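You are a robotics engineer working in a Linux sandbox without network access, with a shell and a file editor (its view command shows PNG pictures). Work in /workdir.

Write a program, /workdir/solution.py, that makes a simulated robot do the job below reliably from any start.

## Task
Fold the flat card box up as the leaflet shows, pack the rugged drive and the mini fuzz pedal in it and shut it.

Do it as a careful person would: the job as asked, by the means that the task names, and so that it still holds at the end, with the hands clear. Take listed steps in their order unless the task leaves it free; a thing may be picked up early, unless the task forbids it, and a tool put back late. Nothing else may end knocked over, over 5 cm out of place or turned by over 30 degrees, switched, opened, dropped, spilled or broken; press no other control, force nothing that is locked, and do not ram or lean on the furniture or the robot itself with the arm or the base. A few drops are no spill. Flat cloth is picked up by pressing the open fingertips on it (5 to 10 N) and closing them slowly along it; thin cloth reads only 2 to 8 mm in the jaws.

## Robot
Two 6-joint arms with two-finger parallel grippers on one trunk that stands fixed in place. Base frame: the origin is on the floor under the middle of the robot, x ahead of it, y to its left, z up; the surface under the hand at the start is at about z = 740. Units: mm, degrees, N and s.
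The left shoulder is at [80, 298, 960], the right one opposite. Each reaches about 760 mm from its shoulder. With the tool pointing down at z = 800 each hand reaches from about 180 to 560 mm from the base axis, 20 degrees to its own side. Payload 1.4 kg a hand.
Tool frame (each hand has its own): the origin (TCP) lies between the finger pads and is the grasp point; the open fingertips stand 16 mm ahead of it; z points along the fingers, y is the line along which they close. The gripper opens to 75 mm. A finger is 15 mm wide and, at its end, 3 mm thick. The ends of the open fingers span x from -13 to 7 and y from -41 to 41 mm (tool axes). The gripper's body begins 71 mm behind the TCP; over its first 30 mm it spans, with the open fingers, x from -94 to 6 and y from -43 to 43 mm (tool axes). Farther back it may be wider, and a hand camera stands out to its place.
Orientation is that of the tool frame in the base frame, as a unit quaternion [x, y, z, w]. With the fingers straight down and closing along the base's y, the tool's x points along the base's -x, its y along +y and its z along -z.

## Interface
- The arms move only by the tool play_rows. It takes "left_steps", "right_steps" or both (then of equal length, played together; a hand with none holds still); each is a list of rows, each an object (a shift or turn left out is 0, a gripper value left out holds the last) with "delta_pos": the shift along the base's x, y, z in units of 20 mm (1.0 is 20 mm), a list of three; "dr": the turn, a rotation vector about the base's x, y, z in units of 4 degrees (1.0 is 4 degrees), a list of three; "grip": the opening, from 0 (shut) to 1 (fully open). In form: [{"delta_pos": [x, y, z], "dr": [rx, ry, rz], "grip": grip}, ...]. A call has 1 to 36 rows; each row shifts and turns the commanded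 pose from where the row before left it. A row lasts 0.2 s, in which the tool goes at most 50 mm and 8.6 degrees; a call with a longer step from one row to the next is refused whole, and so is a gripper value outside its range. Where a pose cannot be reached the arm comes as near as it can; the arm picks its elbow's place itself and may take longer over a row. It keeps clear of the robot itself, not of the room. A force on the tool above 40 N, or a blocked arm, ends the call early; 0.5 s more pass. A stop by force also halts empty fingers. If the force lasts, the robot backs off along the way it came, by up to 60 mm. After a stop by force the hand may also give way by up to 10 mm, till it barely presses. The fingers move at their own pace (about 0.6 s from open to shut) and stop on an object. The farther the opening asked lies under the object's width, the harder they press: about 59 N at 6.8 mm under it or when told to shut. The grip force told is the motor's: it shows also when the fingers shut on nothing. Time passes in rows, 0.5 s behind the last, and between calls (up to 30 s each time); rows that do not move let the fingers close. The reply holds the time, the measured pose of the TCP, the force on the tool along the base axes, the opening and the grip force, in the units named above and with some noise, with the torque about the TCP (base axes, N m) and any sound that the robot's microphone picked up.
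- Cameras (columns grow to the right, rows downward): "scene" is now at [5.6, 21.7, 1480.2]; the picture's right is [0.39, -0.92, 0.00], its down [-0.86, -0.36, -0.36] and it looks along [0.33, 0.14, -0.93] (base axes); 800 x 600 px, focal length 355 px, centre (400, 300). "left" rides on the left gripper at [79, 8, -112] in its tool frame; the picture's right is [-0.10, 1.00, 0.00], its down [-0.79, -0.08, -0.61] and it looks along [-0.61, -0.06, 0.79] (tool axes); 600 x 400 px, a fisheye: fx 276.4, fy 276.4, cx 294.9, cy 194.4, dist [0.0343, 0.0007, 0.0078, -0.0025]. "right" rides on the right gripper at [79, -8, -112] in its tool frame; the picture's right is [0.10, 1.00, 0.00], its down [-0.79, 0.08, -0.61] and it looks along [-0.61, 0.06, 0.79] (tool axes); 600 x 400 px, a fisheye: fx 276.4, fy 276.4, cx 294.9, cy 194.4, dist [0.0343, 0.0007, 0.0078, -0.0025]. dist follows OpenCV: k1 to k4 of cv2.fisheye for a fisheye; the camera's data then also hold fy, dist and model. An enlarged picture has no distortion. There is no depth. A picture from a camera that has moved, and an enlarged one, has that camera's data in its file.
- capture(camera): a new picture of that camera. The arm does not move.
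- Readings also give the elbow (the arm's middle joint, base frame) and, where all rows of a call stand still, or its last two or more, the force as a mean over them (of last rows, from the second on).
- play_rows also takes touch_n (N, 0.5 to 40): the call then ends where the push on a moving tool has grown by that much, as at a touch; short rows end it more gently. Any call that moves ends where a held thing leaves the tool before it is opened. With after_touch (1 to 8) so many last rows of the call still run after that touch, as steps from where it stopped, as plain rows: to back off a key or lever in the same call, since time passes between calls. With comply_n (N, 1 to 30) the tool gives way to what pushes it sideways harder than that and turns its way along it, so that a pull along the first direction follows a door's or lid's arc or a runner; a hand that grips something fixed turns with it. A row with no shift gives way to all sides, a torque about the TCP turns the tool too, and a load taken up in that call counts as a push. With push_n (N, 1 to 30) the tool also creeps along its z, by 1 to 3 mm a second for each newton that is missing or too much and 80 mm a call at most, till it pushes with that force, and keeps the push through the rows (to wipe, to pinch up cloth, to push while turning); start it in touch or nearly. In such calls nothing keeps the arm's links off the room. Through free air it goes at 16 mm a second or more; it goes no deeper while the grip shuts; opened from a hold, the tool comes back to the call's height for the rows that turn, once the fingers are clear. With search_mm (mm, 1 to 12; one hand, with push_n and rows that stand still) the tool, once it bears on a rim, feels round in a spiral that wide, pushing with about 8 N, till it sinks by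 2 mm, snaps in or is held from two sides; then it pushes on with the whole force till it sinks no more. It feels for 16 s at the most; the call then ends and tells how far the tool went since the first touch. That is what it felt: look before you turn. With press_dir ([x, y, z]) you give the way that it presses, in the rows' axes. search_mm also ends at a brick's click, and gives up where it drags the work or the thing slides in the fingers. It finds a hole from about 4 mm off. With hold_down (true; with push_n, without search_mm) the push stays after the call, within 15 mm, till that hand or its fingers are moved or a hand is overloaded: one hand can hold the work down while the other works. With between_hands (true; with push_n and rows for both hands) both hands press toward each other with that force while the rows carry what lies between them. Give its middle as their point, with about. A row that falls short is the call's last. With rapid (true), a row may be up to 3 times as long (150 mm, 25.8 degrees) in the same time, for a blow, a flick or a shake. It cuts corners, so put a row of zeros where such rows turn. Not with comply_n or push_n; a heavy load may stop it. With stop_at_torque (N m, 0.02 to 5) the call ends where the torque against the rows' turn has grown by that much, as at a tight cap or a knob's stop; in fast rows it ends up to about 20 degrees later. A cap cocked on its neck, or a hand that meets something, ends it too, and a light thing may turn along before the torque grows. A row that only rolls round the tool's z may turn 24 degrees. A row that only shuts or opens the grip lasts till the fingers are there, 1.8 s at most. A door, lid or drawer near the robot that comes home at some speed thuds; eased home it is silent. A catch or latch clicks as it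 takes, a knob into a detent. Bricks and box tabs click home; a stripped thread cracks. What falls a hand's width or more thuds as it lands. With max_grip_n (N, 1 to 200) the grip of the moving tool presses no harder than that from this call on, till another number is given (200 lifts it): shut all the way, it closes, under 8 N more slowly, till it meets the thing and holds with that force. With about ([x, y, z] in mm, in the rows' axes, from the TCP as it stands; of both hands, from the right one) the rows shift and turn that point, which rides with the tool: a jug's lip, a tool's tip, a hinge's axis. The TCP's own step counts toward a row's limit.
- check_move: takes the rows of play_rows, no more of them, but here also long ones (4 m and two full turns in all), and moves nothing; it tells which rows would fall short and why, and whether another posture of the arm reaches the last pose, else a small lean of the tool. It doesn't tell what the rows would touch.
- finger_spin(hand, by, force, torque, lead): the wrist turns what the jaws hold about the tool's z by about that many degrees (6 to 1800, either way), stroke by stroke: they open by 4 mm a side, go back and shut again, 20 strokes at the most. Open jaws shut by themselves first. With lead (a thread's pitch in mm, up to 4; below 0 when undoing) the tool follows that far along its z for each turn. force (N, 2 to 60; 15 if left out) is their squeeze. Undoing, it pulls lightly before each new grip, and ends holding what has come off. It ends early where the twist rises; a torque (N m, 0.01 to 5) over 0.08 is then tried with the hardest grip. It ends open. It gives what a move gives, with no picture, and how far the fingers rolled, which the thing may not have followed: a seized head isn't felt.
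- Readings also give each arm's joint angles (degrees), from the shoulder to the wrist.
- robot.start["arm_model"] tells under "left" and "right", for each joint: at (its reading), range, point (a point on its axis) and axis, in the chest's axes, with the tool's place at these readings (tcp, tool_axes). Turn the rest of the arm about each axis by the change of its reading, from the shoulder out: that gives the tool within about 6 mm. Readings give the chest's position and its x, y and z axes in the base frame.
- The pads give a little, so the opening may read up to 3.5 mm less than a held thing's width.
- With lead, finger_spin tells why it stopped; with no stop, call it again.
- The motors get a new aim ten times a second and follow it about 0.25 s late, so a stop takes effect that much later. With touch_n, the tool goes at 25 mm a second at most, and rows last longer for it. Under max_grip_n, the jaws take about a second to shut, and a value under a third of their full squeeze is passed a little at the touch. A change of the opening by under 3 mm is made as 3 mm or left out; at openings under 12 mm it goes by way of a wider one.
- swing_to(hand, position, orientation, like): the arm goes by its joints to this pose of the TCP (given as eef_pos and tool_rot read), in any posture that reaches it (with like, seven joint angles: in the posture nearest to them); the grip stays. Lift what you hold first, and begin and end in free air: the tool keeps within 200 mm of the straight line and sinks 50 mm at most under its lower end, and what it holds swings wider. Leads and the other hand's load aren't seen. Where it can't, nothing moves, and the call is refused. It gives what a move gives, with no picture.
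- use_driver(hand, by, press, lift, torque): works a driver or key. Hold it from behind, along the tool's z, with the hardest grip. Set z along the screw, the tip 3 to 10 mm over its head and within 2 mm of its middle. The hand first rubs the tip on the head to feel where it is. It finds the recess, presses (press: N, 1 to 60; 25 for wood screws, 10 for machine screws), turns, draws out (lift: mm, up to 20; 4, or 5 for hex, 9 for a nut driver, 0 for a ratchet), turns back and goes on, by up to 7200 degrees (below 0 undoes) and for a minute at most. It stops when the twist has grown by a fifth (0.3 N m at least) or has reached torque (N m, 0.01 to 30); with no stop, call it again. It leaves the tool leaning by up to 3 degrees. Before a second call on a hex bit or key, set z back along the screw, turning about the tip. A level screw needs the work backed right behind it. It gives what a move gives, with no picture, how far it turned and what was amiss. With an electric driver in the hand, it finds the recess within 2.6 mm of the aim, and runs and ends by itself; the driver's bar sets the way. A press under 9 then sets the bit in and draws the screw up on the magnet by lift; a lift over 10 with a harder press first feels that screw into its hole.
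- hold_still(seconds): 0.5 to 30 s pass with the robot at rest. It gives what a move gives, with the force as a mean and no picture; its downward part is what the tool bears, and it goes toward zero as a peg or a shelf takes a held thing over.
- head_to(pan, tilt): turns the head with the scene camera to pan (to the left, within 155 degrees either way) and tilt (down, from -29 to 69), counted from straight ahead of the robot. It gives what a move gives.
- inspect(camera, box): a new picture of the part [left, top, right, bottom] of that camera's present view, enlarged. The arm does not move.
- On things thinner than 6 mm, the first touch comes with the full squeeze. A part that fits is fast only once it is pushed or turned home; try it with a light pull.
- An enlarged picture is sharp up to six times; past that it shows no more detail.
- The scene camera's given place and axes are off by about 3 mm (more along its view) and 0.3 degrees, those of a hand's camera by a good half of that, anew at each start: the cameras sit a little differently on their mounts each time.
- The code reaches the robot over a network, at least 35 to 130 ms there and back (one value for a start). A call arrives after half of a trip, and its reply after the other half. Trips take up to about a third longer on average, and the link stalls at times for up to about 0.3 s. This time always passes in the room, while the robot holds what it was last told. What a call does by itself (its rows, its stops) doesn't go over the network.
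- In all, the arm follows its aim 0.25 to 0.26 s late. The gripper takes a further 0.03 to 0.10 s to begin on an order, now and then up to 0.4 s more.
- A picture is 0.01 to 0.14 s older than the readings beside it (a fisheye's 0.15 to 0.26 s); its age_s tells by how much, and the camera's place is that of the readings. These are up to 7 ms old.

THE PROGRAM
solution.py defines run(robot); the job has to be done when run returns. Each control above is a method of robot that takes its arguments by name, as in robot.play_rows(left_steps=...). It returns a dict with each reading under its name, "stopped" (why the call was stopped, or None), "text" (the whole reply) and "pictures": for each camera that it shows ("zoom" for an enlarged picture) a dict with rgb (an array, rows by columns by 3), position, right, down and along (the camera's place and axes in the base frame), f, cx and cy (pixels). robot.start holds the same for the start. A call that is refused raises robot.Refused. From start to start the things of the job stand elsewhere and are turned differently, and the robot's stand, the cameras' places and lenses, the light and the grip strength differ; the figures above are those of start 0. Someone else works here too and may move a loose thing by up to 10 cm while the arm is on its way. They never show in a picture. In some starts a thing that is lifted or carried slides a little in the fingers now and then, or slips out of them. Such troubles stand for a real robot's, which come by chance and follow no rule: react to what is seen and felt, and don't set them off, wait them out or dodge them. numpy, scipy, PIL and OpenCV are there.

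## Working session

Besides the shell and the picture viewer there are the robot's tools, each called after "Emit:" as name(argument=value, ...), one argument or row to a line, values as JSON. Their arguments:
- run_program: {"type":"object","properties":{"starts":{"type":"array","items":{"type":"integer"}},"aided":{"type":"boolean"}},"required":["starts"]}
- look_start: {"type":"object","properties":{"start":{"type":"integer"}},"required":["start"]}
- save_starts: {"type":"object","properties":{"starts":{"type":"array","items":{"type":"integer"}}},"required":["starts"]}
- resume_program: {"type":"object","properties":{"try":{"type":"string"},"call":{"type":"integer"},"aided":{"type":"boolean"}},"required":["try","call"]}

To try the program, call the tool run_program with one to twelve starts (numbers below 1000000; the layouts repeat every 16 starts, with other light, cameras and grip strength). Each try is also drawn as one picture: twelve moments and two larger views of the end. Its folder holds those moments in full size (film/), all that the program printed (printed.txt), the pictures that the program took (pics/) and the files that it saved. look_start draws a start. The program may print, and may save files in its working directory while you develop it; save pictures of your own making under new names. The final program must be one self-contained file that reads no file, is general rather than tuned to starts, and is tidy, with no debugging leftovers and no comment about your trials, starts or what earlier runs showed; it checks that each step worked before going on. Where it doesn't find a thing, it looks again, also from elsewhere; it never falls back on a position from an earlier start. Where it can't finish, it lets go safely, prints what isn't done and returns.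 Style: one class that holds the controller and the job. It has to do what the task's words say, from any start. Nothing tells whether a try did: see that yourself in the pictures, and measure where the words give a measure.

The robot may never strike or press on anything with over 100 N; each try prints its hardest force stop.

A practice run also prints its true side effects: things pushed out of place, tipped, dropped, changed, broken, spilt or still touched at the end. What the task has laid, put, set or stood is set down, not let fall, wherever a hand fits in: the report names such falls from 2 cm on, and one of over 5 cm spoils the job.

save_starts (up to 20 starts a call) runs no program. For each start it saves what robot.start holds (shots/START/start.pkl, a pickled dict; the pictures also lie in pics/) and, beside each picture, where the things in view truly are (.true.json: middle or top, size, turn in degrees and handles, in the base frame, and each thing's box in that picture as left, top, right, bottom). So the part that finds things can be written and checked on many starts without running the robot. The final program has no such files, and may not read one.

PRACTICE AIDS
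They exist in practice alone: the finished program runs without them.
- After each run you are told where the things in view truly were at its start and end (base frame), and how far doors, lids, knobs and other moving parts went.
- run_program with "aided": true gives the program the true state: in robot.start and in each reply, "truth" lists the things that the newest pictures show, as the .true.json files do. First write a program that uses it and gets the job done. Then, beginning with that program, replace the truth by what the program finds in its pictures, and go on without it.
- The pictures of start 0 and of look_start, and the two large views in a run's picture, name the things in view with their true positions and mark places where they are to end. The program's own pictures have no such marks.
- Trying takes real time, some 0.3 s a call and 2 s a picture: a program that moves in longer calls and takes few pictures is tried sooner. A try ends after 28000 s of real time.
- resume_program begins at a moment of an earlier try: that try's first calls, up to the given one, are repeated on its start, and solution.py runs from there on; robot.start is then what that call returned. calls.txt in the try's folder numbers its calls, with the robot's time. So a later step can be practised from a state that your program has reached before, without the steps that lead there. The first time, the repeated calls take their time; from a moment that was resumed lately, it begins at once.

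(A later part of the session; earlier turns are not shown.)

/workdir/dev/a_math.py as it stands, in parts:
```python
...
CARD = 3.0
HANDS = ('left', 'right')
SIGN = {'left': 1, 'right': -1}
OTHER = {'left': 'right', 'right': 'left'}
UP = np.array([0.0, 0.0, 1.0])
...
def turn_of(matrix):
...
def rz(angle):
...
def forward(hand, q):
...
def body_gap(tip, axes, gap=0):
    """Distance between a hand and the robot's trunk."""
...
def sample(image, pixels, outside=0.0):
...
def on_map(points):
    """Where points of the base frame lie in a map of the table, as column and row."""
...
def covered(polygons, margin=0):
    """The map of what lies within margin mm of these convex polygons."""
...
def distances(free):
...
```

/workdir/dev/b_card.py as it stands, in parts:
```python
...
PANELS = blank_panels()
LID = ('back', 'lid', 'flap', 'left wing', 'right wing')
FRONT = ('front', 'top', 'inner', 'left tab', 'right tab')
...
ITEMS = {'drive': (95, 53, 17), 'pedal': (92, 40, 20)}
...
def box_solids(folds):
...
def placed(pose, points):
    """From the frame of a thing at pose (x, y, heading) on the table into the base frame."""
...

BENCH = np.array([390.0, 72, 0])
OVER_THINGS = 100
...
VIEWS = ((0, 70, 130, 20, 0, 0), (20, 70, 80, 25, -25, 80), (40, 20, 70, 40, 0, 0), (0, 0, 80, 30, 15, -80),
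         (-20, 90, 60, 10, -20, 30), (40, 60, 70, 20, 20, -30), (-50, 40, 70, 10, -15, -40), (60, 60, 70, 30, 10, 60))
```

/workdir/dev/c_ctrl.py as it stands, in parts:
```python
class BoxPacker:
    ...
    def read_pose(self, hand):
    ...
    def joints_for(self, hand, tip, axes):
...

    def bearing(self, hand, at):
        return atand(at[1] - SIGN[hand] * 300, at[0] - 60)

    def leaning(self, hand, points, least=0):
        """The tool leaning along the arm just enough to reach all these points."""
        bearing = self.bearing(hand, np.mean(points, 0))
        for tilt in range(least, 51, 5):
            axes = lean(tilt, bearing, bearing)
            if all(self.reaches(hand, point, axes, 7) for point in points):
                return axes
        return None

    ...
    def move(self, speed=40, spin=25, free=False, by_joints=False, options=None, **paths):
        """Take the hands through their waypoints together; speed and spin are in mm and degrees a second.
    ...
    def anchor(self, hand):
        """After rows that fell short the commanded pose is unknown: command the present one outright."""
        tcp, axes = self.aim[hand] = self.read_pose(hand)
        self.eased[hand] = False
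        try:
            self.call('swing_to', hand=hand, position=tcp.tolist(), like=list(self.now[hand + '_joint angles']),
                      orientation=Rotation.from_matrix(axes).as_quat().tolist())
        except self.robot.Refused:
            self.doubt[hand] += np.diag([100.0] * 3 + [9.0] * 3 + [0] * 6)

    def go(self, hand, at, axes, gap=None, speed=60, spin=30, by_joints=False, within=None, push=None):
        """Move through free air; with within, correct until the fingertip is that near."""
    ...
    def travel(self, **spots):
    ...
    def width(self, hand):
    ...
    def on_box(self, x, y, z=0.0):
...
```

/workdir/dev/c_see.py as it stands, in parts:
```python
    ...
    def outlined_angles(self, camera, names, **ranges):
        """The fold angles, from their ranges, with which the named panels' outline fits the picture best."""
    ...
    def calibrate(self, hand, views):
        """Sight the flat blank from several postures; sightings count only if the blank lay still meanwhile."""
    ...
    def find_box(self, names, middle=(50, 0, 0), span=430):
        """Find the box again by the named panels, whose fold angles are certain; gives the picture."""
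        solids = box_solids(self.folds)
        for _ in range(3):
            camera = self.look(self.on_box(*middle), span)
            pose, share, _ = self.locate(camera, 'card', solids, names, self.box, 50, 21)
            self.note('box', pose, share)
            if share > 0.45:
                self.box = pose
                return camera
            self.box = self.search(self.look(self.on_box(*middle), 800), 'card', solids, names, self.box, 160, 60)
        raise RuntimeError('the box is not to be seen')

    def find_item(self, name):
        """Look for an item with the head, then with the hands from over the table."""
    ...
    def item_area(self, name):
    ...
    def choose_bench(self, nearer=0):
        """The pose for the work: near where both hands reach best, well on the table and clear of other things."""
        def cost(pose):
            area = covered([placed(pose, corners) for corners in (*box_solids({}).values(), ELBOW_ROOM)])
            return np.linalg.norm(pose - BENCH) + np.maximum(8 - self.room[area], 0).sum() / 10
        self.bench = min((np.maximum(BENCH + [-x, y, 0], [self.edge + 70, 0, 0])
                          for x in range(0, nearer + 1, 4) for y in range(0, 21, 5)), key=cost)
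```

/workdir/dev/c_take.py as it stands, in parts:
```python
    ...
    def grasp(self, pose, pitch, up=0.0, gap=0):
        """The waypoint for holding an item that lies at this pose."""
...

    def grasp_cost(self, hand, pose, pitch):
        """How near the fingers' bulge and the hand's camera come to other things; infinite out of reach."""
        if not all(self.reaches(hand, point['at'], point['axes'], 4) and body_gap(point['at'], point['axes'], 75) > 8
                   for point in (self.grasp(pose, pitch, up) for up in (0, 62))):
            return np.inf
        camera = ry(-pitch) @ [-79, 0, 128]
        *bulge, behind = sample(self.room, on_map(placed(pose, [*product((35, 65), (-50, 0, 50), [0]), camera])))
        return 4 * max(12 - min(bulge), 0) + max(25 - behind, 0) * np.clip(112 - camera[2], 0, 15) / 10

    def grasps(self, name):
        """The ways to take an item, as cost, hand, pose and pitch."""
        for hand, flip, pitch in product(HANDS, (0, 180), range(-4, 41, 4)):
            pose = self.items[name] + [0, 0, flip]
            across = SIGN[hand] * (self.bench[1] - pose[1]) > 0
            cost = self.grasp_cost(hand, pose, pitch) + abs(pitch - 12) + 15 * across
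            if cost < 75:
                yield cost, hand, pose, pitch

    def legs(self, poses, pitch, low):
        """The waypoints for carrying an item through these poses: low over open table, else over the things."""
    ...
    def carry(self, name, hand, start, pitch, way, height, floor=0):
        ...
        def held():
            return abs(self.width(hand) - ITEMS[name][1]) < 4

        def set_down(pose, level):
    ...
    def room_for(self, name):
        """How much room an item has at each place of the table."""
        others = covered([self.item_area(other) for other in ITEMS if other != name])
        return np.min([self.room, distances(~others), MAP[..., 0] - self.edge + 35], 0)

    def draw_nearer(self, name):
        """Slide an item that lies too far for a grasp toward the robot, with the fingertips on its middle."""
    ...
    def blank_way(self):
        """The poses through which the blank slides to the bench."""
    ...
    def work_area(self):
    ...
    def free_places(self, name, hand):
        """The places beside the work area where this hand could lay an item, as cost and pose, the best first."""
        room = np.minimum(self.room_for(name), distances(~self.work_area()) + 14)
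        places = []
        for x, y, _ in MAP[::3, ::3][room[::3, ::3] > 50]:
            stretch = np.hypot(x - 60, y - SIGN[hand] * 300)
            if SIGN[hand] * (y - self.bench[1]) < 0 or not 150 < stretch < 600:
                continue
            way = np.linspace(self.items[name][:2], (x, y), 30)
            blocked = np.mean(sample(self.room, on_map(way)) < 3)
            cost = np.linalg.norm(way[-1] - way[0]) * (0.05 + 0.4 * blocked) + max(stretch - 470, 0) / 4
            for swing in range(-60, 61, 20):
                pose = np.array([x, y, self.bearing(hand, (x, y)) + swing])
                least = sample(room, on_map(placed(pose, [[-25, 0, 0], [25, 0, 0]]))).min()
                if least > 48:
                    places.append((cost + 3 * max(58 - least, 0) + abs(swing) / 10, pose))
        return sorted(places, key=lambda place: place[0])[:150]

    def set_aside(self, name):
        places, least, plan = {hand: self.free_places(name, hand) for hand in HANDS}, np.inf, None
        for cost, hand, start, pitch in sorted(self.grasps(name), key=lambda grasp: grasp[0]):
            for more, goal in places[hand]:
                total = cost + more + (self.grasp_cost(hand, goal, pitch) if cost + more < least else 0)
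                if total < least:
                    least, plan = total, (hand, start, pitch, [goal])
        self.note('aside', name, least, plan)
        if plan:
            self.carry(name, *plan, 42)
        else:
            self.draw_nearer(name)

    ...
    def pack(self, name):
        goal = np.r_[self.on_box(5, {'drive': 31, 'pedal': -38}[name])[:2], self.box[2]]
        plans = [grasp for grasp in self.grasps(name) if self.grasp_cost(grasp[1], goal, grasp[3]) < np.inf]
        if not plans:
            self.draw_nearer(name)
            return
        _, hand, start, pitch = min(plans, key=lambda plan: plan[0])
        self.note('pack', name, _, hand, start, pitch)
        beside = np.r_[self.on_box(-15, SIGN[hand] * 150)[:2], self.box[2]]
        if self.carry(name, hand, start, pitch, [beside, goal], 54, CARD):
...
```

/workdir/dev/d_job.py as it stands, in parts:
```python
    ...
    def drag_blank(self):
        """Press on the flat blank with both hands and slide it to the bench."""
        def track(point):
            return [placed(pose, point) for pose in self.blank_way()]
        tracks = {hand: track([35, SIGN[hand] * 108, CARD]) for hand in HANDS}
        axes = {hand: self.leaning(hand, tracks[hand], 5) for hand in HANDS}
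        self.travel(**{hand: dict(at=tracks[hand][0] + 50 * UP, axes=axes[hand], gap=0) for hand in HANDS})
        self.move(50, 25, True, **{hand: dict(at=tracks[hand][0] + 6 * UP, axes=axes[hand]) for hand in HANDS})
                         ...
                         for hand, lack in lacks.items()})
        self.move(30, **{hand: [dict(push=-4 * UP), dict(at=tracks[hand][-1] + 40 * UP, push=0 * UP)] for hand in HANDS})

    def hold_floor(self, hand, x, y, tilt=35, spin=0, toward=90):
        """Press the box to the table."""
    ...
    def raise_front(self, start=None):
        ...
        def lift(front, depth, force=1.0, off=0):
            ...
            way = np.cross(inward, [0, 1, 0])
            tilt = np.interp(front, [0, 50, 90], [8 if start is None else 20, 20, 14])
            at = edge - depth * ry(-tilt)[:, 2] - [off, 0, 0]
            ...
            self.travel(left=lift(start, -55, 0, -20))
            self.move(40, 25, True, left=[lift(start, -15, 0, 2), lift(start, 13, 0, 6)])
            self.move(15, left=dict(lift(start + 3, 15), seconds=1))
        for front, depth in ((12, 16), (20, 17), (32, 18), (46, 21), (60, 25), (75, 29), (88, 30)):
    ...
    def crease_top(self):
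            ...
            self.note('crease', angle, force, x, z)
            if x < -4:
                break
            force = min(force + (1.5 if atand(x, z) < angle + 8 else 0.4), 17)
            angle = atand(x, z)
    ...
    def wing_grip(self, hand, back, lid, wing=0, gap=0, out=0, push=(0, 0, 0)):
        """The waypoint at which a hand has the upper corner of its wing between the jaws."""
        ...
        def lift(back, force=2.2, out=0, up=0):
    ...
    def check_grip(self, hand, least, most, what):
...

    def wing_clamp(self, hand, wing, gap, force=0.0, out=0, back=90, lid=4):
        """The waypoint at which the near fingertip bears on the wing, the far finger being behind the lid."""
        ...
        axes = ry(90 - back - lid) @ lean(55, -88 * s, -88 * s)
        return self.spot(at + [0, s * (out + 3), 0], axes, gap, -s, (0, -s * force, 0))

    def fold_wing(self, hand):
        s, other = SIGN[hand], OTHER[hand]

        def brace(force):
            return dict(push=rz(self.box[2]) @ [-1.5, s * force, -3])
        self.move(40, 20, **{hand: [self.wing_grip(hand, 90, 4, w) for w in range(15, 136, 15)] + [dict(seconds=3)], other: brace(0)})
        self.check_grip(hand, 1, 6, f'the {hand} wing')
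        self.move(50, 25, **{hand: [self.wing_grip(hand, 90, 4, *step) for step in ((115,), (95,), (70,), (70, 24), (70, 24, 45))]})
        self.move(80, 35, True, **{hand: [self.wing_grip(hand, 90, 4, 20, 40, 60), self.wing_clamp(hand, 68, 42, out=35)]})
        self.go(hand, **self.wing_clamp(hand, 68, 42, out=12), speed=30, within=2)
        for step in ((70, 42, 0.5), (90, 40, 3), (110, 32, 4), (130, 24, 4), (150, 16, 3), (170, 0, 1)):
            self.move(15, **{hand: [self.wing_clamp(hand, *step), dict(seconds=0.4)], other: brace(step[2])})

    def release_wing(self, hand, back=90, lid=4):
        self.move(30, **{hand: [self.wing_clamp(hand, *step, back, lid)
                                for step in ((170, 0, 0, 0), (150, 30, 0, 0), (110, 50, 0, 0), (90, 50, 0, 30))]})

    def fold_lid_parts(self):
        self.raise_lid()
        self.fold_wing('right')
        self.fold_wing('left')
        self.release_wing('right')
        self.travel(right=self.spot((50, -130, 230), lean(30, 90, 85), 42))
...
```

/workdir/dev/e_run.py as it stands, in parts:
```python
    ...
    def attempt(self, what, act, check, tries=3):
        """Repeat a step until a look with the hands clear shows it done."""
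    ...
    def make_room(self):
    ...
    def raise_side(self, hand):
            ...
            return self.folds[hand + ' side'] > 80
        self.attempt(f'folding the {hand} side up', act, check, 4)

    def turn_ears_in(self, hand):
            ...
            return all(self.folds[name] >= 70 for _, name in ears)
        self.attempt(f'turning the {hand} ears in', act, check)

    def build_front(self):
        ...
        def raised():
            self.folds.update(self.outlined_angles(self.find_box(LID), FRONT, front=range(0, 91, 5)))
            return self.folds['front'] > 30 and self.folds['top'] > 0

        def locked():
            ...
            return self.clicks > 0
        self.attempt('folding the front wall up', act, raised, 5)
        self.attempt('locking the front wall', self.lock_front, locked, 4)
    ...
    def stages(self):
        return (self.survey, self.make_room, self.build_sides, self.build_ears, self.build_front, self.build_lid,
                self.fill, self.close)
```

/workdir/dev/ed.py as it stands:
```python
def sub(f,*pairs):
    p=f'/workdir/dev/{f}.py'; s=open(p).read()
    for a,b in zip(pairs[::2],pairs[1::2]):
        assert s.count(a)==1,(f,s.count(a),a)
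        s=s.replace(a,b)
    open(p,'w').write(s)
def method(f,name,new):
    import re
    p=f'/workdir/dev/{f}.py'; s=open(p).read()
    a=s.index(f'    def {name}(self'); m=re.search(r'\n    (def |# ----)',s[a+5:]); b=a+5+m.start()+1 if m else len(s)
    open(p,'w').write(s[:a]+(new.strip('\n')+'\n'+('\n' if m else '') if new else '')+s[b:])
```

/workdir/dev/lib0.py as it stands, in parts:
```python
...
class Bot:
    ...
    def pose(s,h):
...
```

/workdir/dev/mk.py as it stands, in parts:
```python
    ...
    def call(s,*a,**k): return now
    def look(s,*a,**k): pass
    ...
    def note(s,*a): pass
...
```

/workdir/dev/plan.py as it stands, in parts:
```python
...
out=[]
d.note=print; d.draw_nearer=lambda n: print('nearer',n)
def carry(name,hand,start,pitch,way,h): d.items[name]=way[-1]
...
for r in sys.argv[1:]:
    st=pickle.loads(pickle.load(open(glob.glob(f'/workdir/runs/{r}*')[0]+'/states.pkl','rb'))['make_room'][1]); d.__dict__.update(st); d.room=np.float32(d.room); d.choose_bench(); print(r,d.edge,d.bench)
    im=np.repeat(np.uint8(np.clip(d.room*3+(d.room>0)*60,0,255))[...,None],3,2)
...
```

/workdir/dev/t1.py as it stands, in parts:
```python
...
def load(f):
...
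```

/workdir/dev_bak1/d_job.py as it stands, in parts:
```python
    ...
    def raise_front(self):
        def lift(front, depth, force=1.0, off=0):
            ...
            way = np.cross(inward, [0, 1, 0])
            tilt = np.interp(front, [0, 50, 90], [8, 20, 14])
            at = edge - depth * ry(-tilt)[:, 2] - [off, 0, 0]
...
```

```bash
cd /workdir && cat > dev/bad.sh <<'E'
#!/bin/bash
# only troubles, failed checks and the last line of the last N runs
cd /workdir; dev/brief.sh ${1:-1} | grep -E "##|False|TROUBLE|EXC|STOPPED|shutting|^[0-9]+:[0-9]+$" | cut -c1-${W:-150}
E
chmod +x dev/bad.sh; dev/bad.sh 6
```

```text
## runs/110_start0
94 sliding blank within reach False  [398,67,9]
162 folding left side up False  [392,74,3]
306 folding front wall up False F=0/5 [393,70,4]
499 packing drive False rs=89/89 rf=90/0 rb=94/95 I=102/95 [390,67,2]
521 TROUBLE [(pack, 1002), (draw_nearer, 946)] (the pedal is out of reach)
525 packing pedal False  [390,67,2]
525 TROUBLE [(pack, 1002), (draw_nearer, 946)] (the pedal is out of reach)
529 packing pedal False  [390,67,2]
529 TROUBLE [(pack, 1002), (draw_nearer, 946)] (the pedal is out of reach)
533 packing pedal False  [390,67,2]
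533 TROUBLE [(pack, 1002), (draw_nearer, 946)] (the pedal is out of reach)
537 packing pedal False  [390,67,2]
537 TROUBLE [(pack, 1002), (draw_nearer, 946)] (the pedal is out of reach)
541 packing pedal False  [390,67,2]
541 EXC [(fill, 1559), ] (it did not work)
## runs/110_start1
96 sliding blank within reach False  [394,77,5]
109 sliding blank within reach False  [392,73,3]
437 folding wings and flap in False B=0/47 lw=79/78 rw=0/102 [381,73,-1]
437 EXC [(build_lid, 1549), ] (it did not work)
## runs/110_start4
65 moving drive aside False  [447,202,-32]
85 moving drive aside False  [447,202,-32]
110 moving drive aside False  [447,202,-32]
133 moving drive aside False  [447,202,-32]
156 moving drive aside False  [447,202,-32]
180 moving drive aside False  [447,202,-32]
180 EXC [(make_room, 1453), ] (it did not work)
## runs/110_start5
68 moving drive aside False  [466,281,0]
103 sliding blank within reach False  [396,111,0]
316 TROUBLE [(lock_front, 1206)] (the inner wall slipped from under the finger)
324 locking front wall False rs=87/87 rf=81/81 rb=95/95 T=-2/85 I=-1/95 [391,94,1]
333 TROUBLE [(lock_front, 1206)] (the inner wall slipped from under the finger)
341 locking front wall False  [391,93,1]
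350 TROUBLE [(lock_front, 1206)] (the inner wall slipped from under the finger)
358 locking front wall False  [390,93,1]
367 TROUBLE [(lock_front, 1206)] (the inner wall slipped from under the finger)
375 locking front wall False rb=95/92 [390,92,1]
375 EXC [(build_front, 1514), ] (it did not work)
## runs/110_start6
102 sliding blank within reach False  [387,87,-2]
297 folding front wall up False F=-0/5 T=8/0 [392,82,-1]
512 packing pedal False rf=90/0 [393,79,0]
533 packing pedal False  [393,79,0]
554 packing pedal False  [393,79,0]
575 packing pedal False  [393,79,0]
596 packing pedal False  [393,79,0]
596 EXC [(fill, 1559), ] (it did not work)
## runs/110_start7
56 sliding blank within reach False  [400,69,4]
124 folding left side up False  [391,74,1]
139 folding left side up False  [392,77,1]
291 folding front wall up False F=0/10 T=-2/56 [392,78,2]
323 TROUBLE [(lock_front, 1206)] (the inner wall slipped from under the finger)
331 locking front wall False ls=78/81 rs=86/84 lf=75/75 rf=84/83 rb=94/95 T=-2/85 I=-2/95 [391,77,2]
340 TROUBLE [(lock_front, 1206)] (the inner wall slipped from under the finger)
348 locking front wall False  [391,77,2]
357 TROUBLE [(lock_front, 1206)] (the inner wall slipped from under the finger)
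365 locking front wall False  [391,76,2]
374 TROUBLE [(lock_front, 1206)] (the inner wall slipped from under the finger)
382 locking front wall False  [391,76,2]
382 EXC [(build_front, 1514), ] (it did not work)
11:35
```

```bash
cd /workdir && cat > dev/rg.sh <<'E'
#!/bin/bash
# rg.sh run from to [pattern] : compact log lines of a call range
cd /workdir; awk -v a=$2 -v b=$3 '$1>=a && $1<=b' runs/$1/log.txt | grep -Ev "MARK| flute " | grep -E "${4:-.}" | sed -E 's/ +/ /g; s/\[ /[/g; s/ \]/]/g; s/ mv//; s/\.[0-9]?([] ])/\1/g' | { [ -z "$F" ] && sed -E 's/ F \[[^]]*\]//' || cat; } | cut -c1-${W:-110}
E
chmod +x dev/rg.sh; grep -h "TRY folding the front" runs/110_start{5,7}/log.txt; F=1 dev/rg.sh 110_start5 268 309 "front|follow|travel l|crease [0-9]" | head -24; echo; F=1 dev/rg.sh 110_start7 255 291 "front|follow|travel l" | head -8; F=1 dev/rg.sh 106_start3 270 291 "front|follow|travel l" | head -8
```

```text
283 TRY folding the front wall up
267 TRY folding the front wall up
291 TRY folding the front wall up
272 travel l [-7 22 85] err [0 0 0] F [-8 1 1] w 0.0
283 TRY folding the front wall up
287 travel l [-116 54 61] err [9 4 -2] F [0 0 4] w 69.9
288 raise_front l [-121 53 0] err [8 3 0] F [-1 0 6] w 69.9
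289 raise_front l [-118 47 14] err [4 -2 8] F [2 -1 -4] w 69.9
290 follow l [-96 28 42] err [21 -21 16] F [-1 -0 -5] w 69.9
291 follow l [-93 32 51] err [19 -17 14] F [-1 -1 -5] w 69.9
292 follow l [-92 36 62] err [10 -13 10] F [2 -6 -3] w 69.9
293 follow l [-83 40 75] err [7 -10 10] F [3 -5 -1] w 59.1
294 follow l [-65 41 82] err [10 -8 12] F [1 -3 -3] w 49.0
295 follow l [-44 39 84] err [10 -10 12] F [-7 1 0] w 42.0
296 follow l [-24 41 82] err [10 -8 10] F [-7 0 1] w 42.0
297 crease 0 7 39 41.5
298 crease 43 7 31 12.1
299 crease 68 7 13 -7.0
307 CHECK folding the front wall up True ls=86/86 rs=-0/87 lf=83/84 rf=0/81 lb=94/94 rb=1/95 F=0/90 T=-2/56 bo
307 TRY locking the front wall

256 travel l [-10 20 84] err [-2 -1 -1] F [-7 3 1] w 0.0
267 TRY folding the front wall up
271 travel l [-108 52 62] err [18 2 -1] F [-0 0 4] w 70.5
272 raise_front l [-114 53 3] err [15 3 3] F [-1 0 7] w 70.2
273 raise_front l [-116 52 13] err [6 2 8] F [3 -3 -4] w 70.5
274 follow l [-103 35 39] err [14 -14 13] F [-0 -1 -5] w 70.5
275 follow l [-101 39 48] err [11 -10 11] F [-1 -2 -5] w 70.5
276 follow l [-96 40 62] err [6 -9 9] F [1 -6 -2] w 70.5
273 TRY folding the front wall up
277 travel l [-126 53 63] err [0 3 -0] F [0 -0 4] w 70.0
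278 raise_front l [-125 52 -2] err [4 2 -1] F [-2 -2 4] w 70.0
279 raise_front l [-120 46 5] err [2 -3 0] F [-3 1 -7] w 70.4
280 follow l [-116 46 28] err [2 -3 3] F [-5 1 -7] w 70.4
281 follow l [-111 46 38] err [1 -3 1] F [-5 -0 -8] w 70.4
282 follow l [-100 47 55] err [2 -2 3] F [1 -7 -5] w 70.4
283 follow l [-87 46 68] err [3 -4 4] F [1 -6 -1] w 58.8
```

```bash
cd /workdir && grep -A14 "^def body_gap" dev/a_math.py; grep -E "TEXT|STOPPED|CLEAR" runs/110_start7/log.txt | cut -c1-150 | head; grep "mv travel l" runs/110_start7/log.txt | sed -E 's/ +/ /g; s/ F .*//; s/.*err//' | tr -d '\n'; echo;  dev/rg.sh 110_start7 256 271 " l \[" ; dev/rg.sh 110_start7 291 297 " l \["
```

```text
def body_gap(tip, axes, gap=0):
    """Distance between a hand and the robot's trunk."""
    hull = tip + HAND_HULL[:, :3] @ axes.T + np.outer([0] * 5 + [1] * 3 + [-1] * 3, gap / 2 * axes[:, 1])
    return (np.linalg.norm(np.maximum(hull[:, ::2] - BODY_CORNER, 0), axis=1) - HAND_HULL[:, 3]).min()


def project(camera, points):
    """Pixel indices of points in the base frame."""
    x, y, z = np.moveaxis((np.asarray(points, float) - camera['position']) @ camera['axes'], -1, 0)
    if camera.get('model') == 'fisheye':
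        radius = np.hypot(x, y) + 1e-9
        angle = np.minimum(np.arctan2(radius, z), 1.6)
        scale = angle * np.polyval(np.r_[camera['dist'][::-1], 1], angle**2) / radius
    else:
        scale = 1 / np.maximum(z, 1.0)
 [-6. 0.8 -5.2] [-0.1 0.9 -1. ] [-1.9 0.5 -1.9] [-0. 1.6 0. ] [-2.4 -0.8 -1.9] [ 0. -0.7 -2.4] [-1.7 1.5 -2.3] [ 0.3 0.3 -0. ] [0.1 0.7 0.1] [ 0.2 -2.6 -0.5] [-1.8 2.9 -1.9] [-0.6 0. -0.6] [-1.5 0.1 -0.4] [ 0. -0.9 -1.6] [-2. -1.4 -2.1] [-1.2 1. -0.9] [ 0.6 -0.4 -1.2] [-0.1 0.6 -2.4] [-0.7 -0.7 -2.7] [-2.1 1.1 -2.4] [-2.2 -1.3 -1. ] [18.3 2. -1.2] [-5.8 -0.2 0.8] [-4.4 2. 0. ] [ 0.2 2.3 -1.1] [-0.4 2.7 -0.8] [-1.1 3. -2.5]
256 travel l [-10 20 84] err [-2 -1 -1] w 0.0
257 hold_floor l [-9 23 10] err [-1 1 -2] w 0.0
258 hold_floor l [-12 26 -2] err [-4 4 -6] w 0.0
264 rise l [-9 27 109] err [3 0 -0] w 0.0
265 park l [-128 307 222] err [1 -0 2] w 0.0
271 travel l [-108 52 62] err [18 2 -1] w 70.5
295 travel l [-131 49 80] err [-5 -0 0] w 69.0
296 raise_front l [-108 49 15] err [19 -0 -0] w 69.0
297 raise_front l [-99 45 42] err [18 -4 14] w 69.0
```

```bash
cd /workdir && dev/rg.sh 110_start6 491 512 | grep -v CHECK | head -16;  dev/rg.sh 110_start6 0 100 "aside [pd]"; dev/rg.sh 110_start0 0 100 "aside [pd]"; echo; dev/rg.sh 110_start4 30 134 "aside [pd]|item drive|carry"; echo; F=1 dev/rg.sh 110_start1 412 432 "(wing|go) l"; dev/rg.sh 110_start0 490 499 "item|pack|carry"
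```

```text
491 item pedal [236 -133 104] 85 -1.8
491 TRY packing the pedal
491 pack pedal 4 right [236 -133 104] 16
492 travel r [-158 -208 68] err [0 -0 1] w 73.2
494 item pedal [231 -131 105] 88 0.2
495 TEXT ["right hand out of reach, approached as far as the arm can: row 2 (row 2: the arm would meet the rob
496 go r [-160 -207 52] err [3 -0 15] w 73.2
497 TEXT ["right hand out of reach, approached as far as the arm can: row 1 (row 1: the arm would meet the rob
498 go r [-161 -208 51] err [2 -1 14] w 73.2
499 TEXT ["right hand out of reach, approached as far as the arm can: row 1 (row 1: the arm would meet the rob
500 go r [-161 -208 51] err [2 -1 14] w 73.2
501 TEXT ["right hand out of reach, approached as far as the arm can: row 1 (row 1: the arm would meet the rob
502 go r [-161 -208 51] err [2 -1 14] w 73.2
503 TEXT ["right hand out of reach, approached as far as the arm can: row 1 (row 1: the arm would meet the rob
504 carry r [-161 -208 51] err [2 -1 46] w 73.2
505 TEXT ["right hand out of reach, approached as far as the arm can: row 1 (row 1: the arm would meet the rob
37 aside pedal 22 ('right', array([303.7, -73.6, 51]), 24, [array([234 , -129 , 104])])
59 aside drive 46 ('right', array([512.4, -53.3, -13]), 24, [array([603., -102., 0])])
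37 aside pedal 26 ('right', array([330.3, -58.2, 90]), -4, [array([234 , -228 , 22])])
57 aside drive 56 ('right', array([481.4, -70.9, 32]), 16, [array([234 , -111 , 107])])

37 aside pedal 14 ('right', array([440.5, -41.3, 148]), 8, [array([333 , -219 , 16])])
42 carry r [114 -210 3] err [-0 -2 -1] w 75.0
43 carry r [116 -206 5] err [1 1 0] w 39.5
44 carry r [115 -413 101] err [-1 -1 -3] w 39.5
56 aside drive inf None
65 item drive [497 -44 -75] 98 -0.5
65 aside drive 47 ('right', array([497 , -44.3, 104]), 12, [array([549 , -111 , 41])])
68 item drive [497 -51 104] 83 -0.5
71 carry r [175 -187 4] err [-1 -0 -0] w 74.9
72 carry r [176 -186 4] err [-0 0 -0] w 53.2
73 carry r [252 -213 42] err [-0 -3 -4] w 53.2
85 item drive [551 -104 40] 100 -0.7
85 aside drive 51 ('right', array([551 , -104.6, 40]), 12, [array([549 , -111 , 41])])
88 item drive [548 -110 41] 74 -0.5
92 carry r [252 -210 2] err [0 -0 -2] w 75.0
93 carry r [253 -210 3] err [1 -0 -1] w 53.2
94 carry r [250 -214 34] err [-2 -5 -12] w 53.2
110 item drive [549 -104 41] 100 -0.7
110 aside drive 51 ('right', array([549.7, -104.9, 41]), 12, [array([549 , -111 , 41])])
113 item drive [547 -110 41] 74 -0.4
118 carry r [253 -210 5] err [1 -0 0] w 75.0
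119 carry r [253 -209 6] err [1 0 1] w 53.2
120 carry r [253 -211 40] err [-0 -1 -7] w 53.2
133 item drive [550 -105 41] 100 -0.7
133 aside drive 51 ('right', array([550.3, -105.5, 41]), 12, [array([549 , -111 , 41])])

412 go l [61 112 118] err [0 -0 2] F [-4 -1 1] w 40.5
413 go l [60 112 117] err [-0 -1 0] F [-3 -0 2] w 40.5
414 fold_wing l [57 101 115] err [-3 0 -0] F [8 4 -1] w 40.5
415 fold_wing l [58 89 116] err [0 -2 -0] F [8 5 -2] w 40.5
416 fold_wing l [54 79 116] err [0 -4 0] F [9 5 0] w 33.2
417 fold_wing l [55 78 116] err [1 1 0] F [8 8 0] w 32.6
418 fold_wing l [58 77 117] err [1 7 0] F [-7 6 0] w 32.6
419 fold_wing l [59 77 116] err [3 10 0] F [8 7 0] w 32.6
494 pack r [-14 -151 73] err [-2 -1 -1] w 72.9
499 item drive [243 -31 -72] 94 -0.3
499 CHECK packing the drive False ls=88/89 rs=89/89 lf=90/0 rf=90/0 lb=94/95 rb=94/95 F=90/89 T=77/85 I=102/95
499 TRY packing the drive
499 pack drive 0 right [243 -31 107] 12
```

```bash
cd /workdir && grep -m1 "^495 TEXT" runs/110_start6/log.txt | cut -c1-330; grep -E "^HAND_HULL|^BODY" -A3 dev/a_math.py | head -8; dev/rg.sh 110_start0 470 499 "item|pack |carry|set_down"; echo; grep -E "mv (fold_wing|go) l" runs/110_start1/log.txt | tail -14 | sed -E 's/ +/ /g; s/\[ /[/g; s/ \]/]/g; s/ mv//; s/ F \[[^]]*\]//'; echo;  grep -E "mv (fold_wing) l" runs/110_start6/log.txt | tail -6 | sed -E 's/ +/ /g; s/\[ /[/g; s/ \]/]/g; s/ mv//; s/ F \[[^]]*\]//';  grep -E "mv (fold_wing) r" runs/110_start1/log.txt | tail -13 | sed -E 's/ +/ /g; s/\[ /[/g; s/ \]/]/g; s/ mv//; s/ F \[[^]]*\]//'
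```

```text
495 TEXT ["right hand out of reach, approached as far as the arm can: row 2 (row 2: the arm would meet the robot's body; short by 4.0 mm and 0.0 degrees)"]
HAND_HULL = np.array([[89, 0, -145, 29], [-55, 0, -205, 48], [0, 50, -97, 18], [0, -50, -97, 18], [-82, 0, -105, 45],
                      [4, 0, 0, 23], [-3, 0, -56, 34], [0, 35, -99, 18],
                      [4, 0, 0, 23], [-3, 0, -56, 34], [0, -35, -99, 18]])
BODY_CORNER = np.array([146.0, 859.0])


def turn(vector):
477 item drive [231 -111 107] 92 -0.2
477 pack drive 12 right [231 -111 107] 24
480 item drive [230 -113 107] 94 -0.5
483 carry r [-162 -182 35] err [-0 -0 30] w 75.0
485 carry r [-162 -182 32] err [-0 -0 27] w 55.9
486 carry r [6 30 56] err [-1 -1 -2] w 55.9
492 set_down r [9 34 7] err [1 3 0] w 66.9
494 pack r [-14 -151 73] err [-2 -1 -1] w 72.9
499 item drive [243 -31 -72] 94 -0.3
499 pack drive 0 right [243 -31 107] 12

405 fold_wing l [57.4 110.8 128.7] err w 2.0
407 fold_wing l [49.8 76.8 129.9] err [4.6 5.2 2.2] w 2.2
408 fold_wing l [16.6 104.2 164.3] err [3.8 0.6 2.5] w 24.0
409 fold_wing l [61.3 138.4 114.] err [0.4 2.2 -2.7] w 40.5
410 go l [59.1 112.8 115.4] err [-1.8 -0.4 -1.3] w 40.5
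411 go l [63. 112.3 119.] err [2.1 -0.9 2.3] w 40.5
412 go l [61. 112.8 118.9] err [0.1 -0.4 2.2] w 40.5
413 go l [60.2 112.1 117.5] err [-0.8 -1.1 0.8] w 40.5
414 fold_wing l [57.6 101.2 115.9] err [-3. 0.8 -0.7] w 40.5
415 fold_wing l [58.3 89.7 116.4] err [0.6 -2.6 -0.] w 40.5
416 fold_wing l [54.7 79.3 116.8] err [0.1 -4.6 0.6] w 33.2
417 fold_wing l [55.8 78.2 116.9] err [1.5 1.9 0.7] w 32.6
418 fold_wing l [58. 77.5 117.] err [1.6 7.1 0.6] w 32.6
419 fold_wing l [59.5 77.3 116.4] err [3.5 10.5 0.1] w 32.6

418 fold_wing l [57.7 102.6 115.8] err [-2.9 2.2 -0.9] w 41.1
419 fold_wing l [57.3 91.1 116.2] err [-0.4 -1.2 -0.3] w 41.0
420 fold_wing l [55. 81.7 116.7] err [0.4 -2.2 0.4] w 31.4
421 fold_wing l [56.8 77.1 116.9] err [2.5 0.8 0.7] w 24.1
423 fold_wing l [60.8 76.3 115.9] err [4.5 5.9 -0.5] w 14.5
424 fold_wing l [62.8 76.6 115.9] err [6.9 9.7 -0.4] w 6.9
400 fold_wing r [61.1 -99.2 119.] err [0.6 1.2 2.3] w 41.1
401 fold_wing r [57.4 -89.6 119.3] err [-0.3 2.7 2.8] w 41.1
402 fold_wing r [54.4 -81.8 118.8] err [-0.2 2.1 2.6] w 32.1
403 fold_wing r [54.1 -73.5 118.6] err [-0.2 2.8 2.4] w 24.2
404 fold_wing r [56.7 -72.6 118.5] err [0.4 -2.2 2.1] w 15.2
405 fold_wing r [55.6 -70.8 117.5] err [-0.3 -4. 1.2] w 4.4
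407 fold_wing r [54.1 -67.9 116.8] err w 4.0
414 fold_wing r [52.7 -67.6 117.5] err w 3.7
415 fold_wing r [53.2 -66.1 117.1] err w 3.7
416 fold_wing r [53.6 -64.9 117.2] err w 3.7
417 fold_wing r [53.8 -64.8 117.2] err w 3.7
418 fold_wing r [54.3 -65.3 117.1] err w 3.7
419 fold_wing r [55.1 -66.2 116.9] err w 3.7
```

```bash
cd /workdir && grep -l check_move runs/*/calls.txt | tail -3; grep -rh -m2 -B1 -A3 "check_move" dev/*.py old/*.py 2>/dev/null | cut -c1-200 | head -14; f=$(grep -l check_move runs/*/calls.txt | tail -1); ls $(dirname $f); for r in 110_start0 110_start7 110_start6 106_start8; do echo $r; dev/rg.sh $r 100 340 "pry |CHECK fold.* up" | sed -E 's/pry //; s/CHECK folding the (.*) up (True|False).*/\2\n/; s/ err//' | awk '/True|False/{print p3" | "p2" | "p1" => "$2; p1=p2=p3=p0=""; next} NF{p3=p2;p2=p1;p1=p0;p0=$0}' | grep -v "^ |" ; done
```

```text
runs/023_start12/calls.txt
runs/026_start12/calls.txt
runs/038_start13/calls.txt
        if not all(d.reaches(h,*P[h][k],2) for h in HANDS for k in (1,12,24)): continue
        r=d.robot.check_move(**{h+'_steps':rows(h,P[h]) for h in HANDS}); out.append((P,r['text']))
    pickle.dump(out,open('chk.pkl','wb'))
calls.txt
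chk.pkl
film
film.png
log.txt
pics
printed.txt
solution.py
states.pkl
110_start0
154 l [-4 109 -2] [-4 2 -4] w 73.6 | 155 l [-4 107 -2] [-4 5 -4] w 56.8 | 156 l [-3 95 4] [-3 -1 -7] w 29.4 => False
169 l [-0 107 -2] [-0 0 -4] w 74.8 | 170 l [-0 106 -2] [-0 4 -4] w 57.7 | 171 l [-0 102 7] [-0 5 -4] w 52.0 => True
210 r [-1 -109 -0] [-1 -2 -2] w 73.8 | 211 r [-0 -108 -0] [-0 -5 -1] w 57.0 | 212 r [-1 -105 9] [-1 -8 -2] w 52.0 => True
300 l [-132 11 0] [-2 1 -0] w 73.6 | 301 l [-133 11 -0] [-8 1 -1] w 57.3 | 302 l [-119 11 10] [-3 1 -8] w 31.5 => False
110_start7
116 l [-4 107 -4] [-4 0 -5] w 74.2 | 117 l [-4 105 -3] [-4 3 -5] w 58.0 | 118 l [-3 94 3] [-3 -2 -8] w 32.2 => False
131 l [-2 107 -4] [-2 0 -5] w 74.5 | 132 l [-2 105 -3] [-2 3 -5] w 57.4 | 133 l [-1 94 3] [-1 -2 -8] w 31.3 => False
145 l [-3 107 -3] [-3 0 -5] w 74.8 | 146 l [-3 106 -3] [-3 3 -5] w 57.4 | 147 l [-3 103 6] [-3 6 -5] w 51.0 => True
184 r [-1 -109 -3] [-1 -2 -5] w 73.9 | 185 r [-1 -107 -3] [-1 -5 -4] w 58.3 | 186 r [-1 -104 7] [-1 -6 -4] w 55.7 => True
110_start6
160 l [-0 108 -2] [-0 1 -3] w 73.7 | 161 l [-0 107 -1] [-0 4 -3] w 57.2 | 162 l [-0 104 8] [-0 7 -3] w 51.3 => True
200 r [-4 -109 -4] [-4 -2 -5] w 73.4 | 201 r [-5 -106 -4] [-5 -3 -5] w 59.2 | 202 r [-4 -103 6] [-4 -6 -5] w 55.1 => True
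291 l [-128 11 0] [1 1 1] w 74.2 | 292 l [-131 9 0] [-6 -0 1] w 57.7 | 293 l [-118 10 11] [-2 0 -7] w 32.4 => False
304 l [-131 13 0] [-2 3 1] w 74.9 | 305 l [-135 10 0] [-10 0 0] w 56.7 | 306 l [-127 13 15] [-11 3 -3] w 42.3 => True
106_start8
161 l [-3 110 -2] [-3 3 -3] w 73.6 | 163 l [-2 108 -2] [-2 6 -3] w 55.8 | 164 l [-2 104 7] [-2 7 -4] w 52.8 => True
201 r [-2 -112 -4] [-2 -5 -5] w 73.6 | 202 r [-2 -108 -4] [-2 -5 -5] w 61.4 | 203 r [-0 -95 2] [-0 1 -8] w 33.0 => False
217 r [-3 -112 -4] [-3 -5 -5] w 74.6 | 218 r [-3 -112 -4] [-3 -9 -5] w 56.4 | 219 r [-3 -107 6] [-3 -10 -5] w 51.5 => True
306 l [-133 13 -0] [-3 3 -1] w 73.9 | 307 l [-134 12 -0] [-9 2 -1] w 58.4 | 308 l [-120 13 9] [-4 3 -9] w 32.0 => False
```

```bash
cd /workdir && python3 - <<'E'
import pickle,re,collections
c=collections.Counter()
for r in ('023_start12','026_start12','038_start13'):
    try: o=pickle.load(open(f'runs/{r}/chk.pkl','rb'))
    except Exception as e: continue
    for x in o:
        t=x[-1] if isinstance(x[-1],str) else str(x[-1])
        c[re.sub(r'[-\d.]+','N',t)[:170]]+=1
for k,v in c.most_common(4): print(v,repr(k))
E
```

```text
264 'every row is in reach'
60 'left hand would fall short: row N (row N: the arm would meet the other arm; short by N mm and N degrees; another posture of the arm reaches the last pose)'
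33 "left hand would fall short: row N (row N: the arm would meet the robot's body; short by N mm and N degrees; no clear posture reaches the last pose from here)"
24 'right hand would fall short: row N (row N: the arm would meet the other arm; short by N mm and N degrees; another posture of the arm reaches the last pose)'
```

```bash
cd /workdir && python3 - <<'E'
exec(open('dev/ed.py').read())
sub('c_ctrl','''    def bearing(self''','''    def clears_robot(self, hand, points):
        """Ask whether the open hand keeps clear of the robot through these waypoints, with some mm to spare."""
        poses = [self.aim[hand]] + [forward(hand, self.joints_for(hand, point['at'] - [7, 0, 0], point['axes']))
                                    for point in points]
        rows = [dict(delta_pos=((at - last) / 20).tolist(), dr=(turn_of(axes @ old.T) / 4).tolist(), grip=1)
                for (last, old), (at, axes) in zip(poses, poses[1:])]
        return 'fall short' not in self.call('check_move', **{hand + '_steps': rows})['text']

    def bearing(self''',
'''        tcp, axes = self.aim[hand] = self.read_pose(hand)
        self.eased[hand] = False
''','''        tcp, axes = self.aim[hand] = self.read_pose(hand)
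        self.eased[hand], self.sent = False, {}
''')
sub('c_take','''    def grasps(self, name):
        """The ways to take an item, as cost, hand, pose and pitch."""
        for hand''','''    def grasps(self, name):
        """The ways to take an item, as cost, hand, pose and pitch, the best first."""
        ways = []
        for hand''',
'''            cost = self.grasp_cost(hand, pose, pitch) + abs(pitch - 12) + 15 * across
            if cost < 75:
                yield cost, hand, pose, pitch
''','''            cost = self.grasp_cost(hand, pose, pitch) + abs(pitch - 12) + 15 * across
            if cost < 90 and (pose[0] > 320 or self.clears_robot(hand, [self.grasp(pose, pitch, up) for up in (100, 0)])):
                ways.append((cost, hand, pose, pitch))
        return sorted(ways, key=lambda way: way[0])
''',
'''in sorted(self.grasps(name), key=lambda grasp: grasp[0]):''','''in self.grasps(name):''',
'''min(plans, key=lambda plan: plan[0])''','plans[0]',
'''            return abs(self.width(hand) - ITEMS[name][1]) < 4
''','''            return abs(self.width(hand) - ITEMS[name][1]) < 4 and self.now[hand + '_finger_force'] > 10
''',
'''distances(~self.work_area()) + 14)''','''distances(~self.work_area()) + 6)''',
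'''or not 150 < stretch < 600:''','''or not 150 < stretch < 600 or x < 250:''',
'''+ max(stretch - 470, 0) / 4''','''+ max(stretch - 470, 0) / 4 + max(285 - x, 0)''',
'''        others = covered([self.item_area(other) for other in ITEMS if other != name])
''','''        others = covered([self.item_area(other) for other in ITEMS if other != name]
                         + [placed(self.box, corners) for corners in box_solids(self.folds).values()])
''',
'''    def grasp_cost(self, hand, pose, pitch):''','''    def grasp_cost(self, hand, pose, pitch, margin=3):''',
'''point['axes'], 4) and body_gap(point['at'], point['axes'], 75) > 8''','''point['axes'], margin) and body_gap(point['at'], point['axes'], 75) > 2 * margin''',
'''self.grasp_cost(hand, goal, pitch) if''','''self.grasp_cost(hand, goal, pitch, 6) if''')
method('c_take','draw_nearer','''    def slide(self, name):
        """Slide an item that no hand can grasp to a handier place, with the fingertips on its middle."""
        def cost(goal):
            return (max(self.stretch(hand, goal) - 440, 0) + max(300 - goal[0], 0)
                    + 2 * max(55 - sample(room, on_map(goal[None]))[0], 0))
        at, room = placed(self.items[name], [0, 0, ITEMS[name][2] + 2]), self.room_for(name)
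        hand = 'left' if at[1] > 0 else 'right'
        goal = min((at + rz(heading) @ [far, 0, 0] for heading in range(0, 360, 15) for far in (35, 70)), key=cost)
        axes = self.leaning(hand, [at, at + 50 * UP, goal], 10)
        if axes is None or goal[0] < self.edge + 30:
            raise RuntimeError(f'the {name} is out of reach')
        self.note('slide', at, goal, cost(goal))
        self.travel(**{hand: dict(at=at + 50 * UP, axes=axes, gap=0)})
        self.go(hand, at + 8 * UP, axes, within=4)
        pull = 3.5 * (goal - at) / np.linalg.norm(goal - at) - 6 * UP
        self.move(30, **{hand: [dict(at=at, push=-6 * UP), dict(push=pull), dict(at=goal), dict(push=-2 * UP)]})
''')
s=open('dev/c_take.py').read().replace('self.draw_nearer(','self.slide(').replace("np.hypot(x - 60, y - SIGN[hand] * 300)","self.stretch(hand, (x, y))"); open('dev/c_take.py','w').write(s)
sub('c_ctrl','''    def leaning(self''','''    def stretch(self, hand, at):
        return np.hypot(at[1] - SIGN[hand] * 300, at[0] - 60)

    def leaning(self''')
sub('c_see','''        self.bench = min((np.maximum(BENCH + [-x, y, 0], [self.edge + 70, 0, 0])
                          for x in range(0, nearer + 1, 4) for y in range(0, 21, 5)), key=cost)''',
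'''        best = BENCH - [nearer / 2, 0, 0]
        self.bench = min((np.maximum(BENCH + [-x, y, 0], [self.edge + 70, 0, 0])
                          for x in range(0, nearer + 9, 4) for y in range(0, 21, 5)), key=cost)''',
'np.linalg.norm(pose - BENCH)','np.linalg.norm(pose - best)')
sub('b_card','BENCH = np.array([390.0','BENCH = np.array([398.0')
sub('d_job','''[8 if start is None else 20, 20, 14]''','''[8, 20, 14]''',
'''            self.move(40, 25, True, left=[lift(start, -15, 0, 2), lift(start, 13, 0, 6)])
''','''            self.move(40, 25, True, left=lift(start, -15, 0, 8))
            self.move(40, 25, True, left=[lift(start, -6, 0, 8), lift(start, 13, 0, 8)])
''',
'''            if x < -4:
                break
''','''            if x < -4 or np.hypot(x, z) > 42:
                break
''',
'''        def track(point):
            return [placed(pose, point) for pose in self.blank_way()]
        tracks = {hand: track([35, SIGN[hand] * 108, CARD]) for hand in HANDS}
''','''        def track(point):
            return [placed(pose, point) for pose in self.blank_way()]
        places = ((170, 55), (-10, -20)) if self.folds['left side'] else ((35, 108), (35, -108))
        tracks = {hand: track([*place, CARD]) for hand, place in zip(HANDS, places)}
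''',
'''    def wing_clamp(self, hand, wing, gap, force=0.0, out=0, back=90, lid=4):''','''    def wing_clamp(self, hand, wing, gap, force=0.0, out=0, back=90, lid=4, ahead=0):''',
'''at + [0, s * (out + 3), 0]''','''at + [ahead, s * (out + 3), 0]''')
method('d_job','fold_wing','''    def fold_wing(self, hand):
        """Twist the held wing in, then clamp it flat against the lid, so that it springs back to just over square."""
        def brace(force):
            return {OTHER[hand]: dict(push=rz(self.box[2]) @ [-1.5, SIGN[hand] * force, -3])}

        def clamp(ahead):
            self.go(hand, **self.wing_clamp(hand, 68, 42, out=12, ahead=ahead), speed=30, within=3)
            for wing, gap, force in (70, 42, 0.5), (90, 40, 3), (110, 32, 4), (130, 24, 4), (150, 16, 3), (170, 0, 1):
                self.move(15, **{hand: [self.wing_clamp(hand, wing, gap, force, ahead=ahead * gap / 42), dict(seconds=0.4)]},
                          **brace(force))
                if self.width(hand) > max(gap + 5, 12):
                    self.move(30, **{hand: [dict(gap=50), self.wing_clamp(hand, 90, 50, out=20, ahead=ahead)]}, **brace(0))
                    return False
            return True
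        twist = [self.wing_grip(hand, 90, 4, wing) for wing in range(15, 136, 15)]
        self.move(40, 20, **{hand: twist + [dict(seconds=3)]}, **brace(0))
        self.check_grip(hand, 1, 6, f'the {hand} wing')
        self.move(50, 25, **{hand: [self.wing_grip(hand, 90, 4, *step) for step in ((115,), (95,), (70,), (70, 24), (70, 24, 45))]})
        self.move(80, 35, True, **{hand: [self.wing_grip(hand, 90, 4, 20, 40, 60), self.wing_clamp(hand, 68, 42, out=35)]})
        if not any(clamp(ahead + 2 * SIGN[hand]) for ahead in (2, 11, 20, -7)):
            raise RuntimeError(f'the {hand} wing does not fold')
''')
method('e_run','make_room','''    def make_room(self, within=(12, 20, 6)):
        """See that the blank lies on the bench, with no item in the hands' way."""
        def act():
            names = sorted(filter(self.in_the_way, ITEMS), key=lambda name: self.items[name][0])
            if names:
                self.set_aside(names[0])
            else:
                self.drag_blank()

        def ready():
            self.find_box(LID + FRONT if self.folds['left side'] else PANELS)
            for name in ITEMS:
                self.find_item(name)
            return bool(np.all(abs(self.box - self.bench) < within)) and not any(map(self.in_the_way, ITEMS))
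        if not ready():
            self.attempt('making room for the blank', act, ready, 14)

    def prepare(self):
        self.make_room((7, 8, 3))
        for hand in HANDS:
            self.calibrate(hand, VIEWS[2:])
''')
sub('d_job','''dict(at=tracks[hand][-1] + 40 * UP, push=0 * UP)] for hand in HANDS})
''','''dict(at=tracks[hand][-1] + 40 * UP, push=0 * UP)] for hand in HANDS})
        self.box = self.bench.copy()
''')
sub('c_see','''self.look(self.on_box(*middle), 800), 'card', solids, names, self.box, 160, 60)''','''self.look(), 'card', solids, names, self.box, 250, 75)''')
sub('e_run','self.survey, self.make_room,','self.survey, self.prepare,',
'''        self.attempt(f'folding the {hand} side up', act, check, 4)''','''        self.make_room()
        self.attempt(f'folding the {hand} side up', act, check, 9)''',
'''        self.attempt(f'turning the {hand} ears in', act, check)''','''        self.make_room()
        self.attempt(f'turning the {hand} ears in', act, check)''',
'''        self.attempt('folding the front wall up', act, raised, 5)''','''        self.make_room((8, 20, 5))
        self.attempt('folding the front wall up', act, raised, 9)''',
'''            self.folds.update(self.outlined_angles(self.find_box(LID), FRONT, front=range(0, 91, 5)))
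            return self.folds['front'] > 30 and self.folds['top'] > 0
''','''            seen = self.outlined_angles(self.find_box(LID), FRONT, front=range(0, 91, 5), top=(0, self.folds['top']))
            self.folds.update(front=seen['front'], top=self.folds['top'] * (seen['front'] > 30))
            return self.folds['top'] > 0
''')
E
sed -i "s/d.draw_nearer=/d.clears_robot=lambda *a:True; d.slide=/; s/\['make_room'\]\[1\]/.get('make_room',0) and pickle.load(open(glob.glob(f'\/workdir\/runs\/{r}*')[0]+'\/states.pkl','rb'))['make_room'][1] or pickle.load(open(glob.glob(f'\/workdir\/runs\/{r}*')[0]+'\/states.pkl','rb'))['prepare'][1]/" dev/plan.py
python3 dev/plan.py 110_start0 110_start1 110_start4 110_start5 110_start6 106_start8 106_start3 106_start2| sed -E 's/array//g; s/ +/ /g; s/\.[0-9]*//g' | cut -c1-110;  python3 dev/mk.py dev/dryall.py 2>&1 | tail -12
```

```text
110_start0 186 [390 72 0]
aside pedal 47 ('left', ([330, -58, -89]), 12, [([279, 393, 63])])
aside drive 96 ('right', ([481, -71, 32]), 24, [([ 585, -102, 1])])
110_start1 234 [398 72 0]
aside pedal 22 ('right', ([347, -72, 147]), 8, [([ 279, -174, 90])])
aside drive 116 ('right', ([524, -72, 32]), 32, [([ 621, -102, -1])])
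110_start4 285 [398 72 0]
aside pedal 10 ('right', ([440, -41, 148]), 12, [([ 333, -219, 17])])
aside drive inf None
nearer drive
110_start5 288 [390 92 0]
aside pedal 14 ('right', ([460, 41, 1]), 12, [([ 333, -174, 25])])
aside drive inf None
nearer drive
110_start6 195 [398 77 0]
aside pedal 37 ('left', ([304, -74, 52]), 12, [([297, 375, 18])])
aside drive 47 ('left', ([512, -53, -13]), 24, [([513, 348, 6])])
106_start8 189 [390 92 0]
aside pedal 42 ('left', ([310, -27, 22]), 12, [([504, 438, -3])])
aside drive 43 ('left', ([447, 7, 21]), 12, [([288, 429, -30])])
106_start3 288 [390 92 0]
aside pedal 21 ('right', ([412, 11, 3]), 12, [([ 324, -183, 64])])
aside drive 52 ('left', ([554, -5, -2]), 28, [([504, 429, 16])])
106_start2 234 [398 72 0]
aside pedal 8 ('right', ([ 332, -106, 29]), 12, [([ 288, -183, 67])])
aside drive 16 ('right', ([ 466, -140, 87]), 8, [([ 504, -156, 38])])
0
   raise_front (25,) the top does not bend
[370, 92, 0]
[408, 72, 0]
   raise_front () the top does not bend
   raise_front (0,) the top does not bend
   raise_front (25,) the top does not bend
[414, 82, 3]
DRY reach right ('fold_ear', 1143) [40. 74. 25. 78. 99. 36.] [454.  21. 795.]
DRY reach right ('rise', 562) [40. 67. 26. 82. 99. 36.] [450.  18. 850.]
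   raise_front () the top does not bend
   raise_front (0,) the top does not bend
   raise_front (25,) the top does not bend
```

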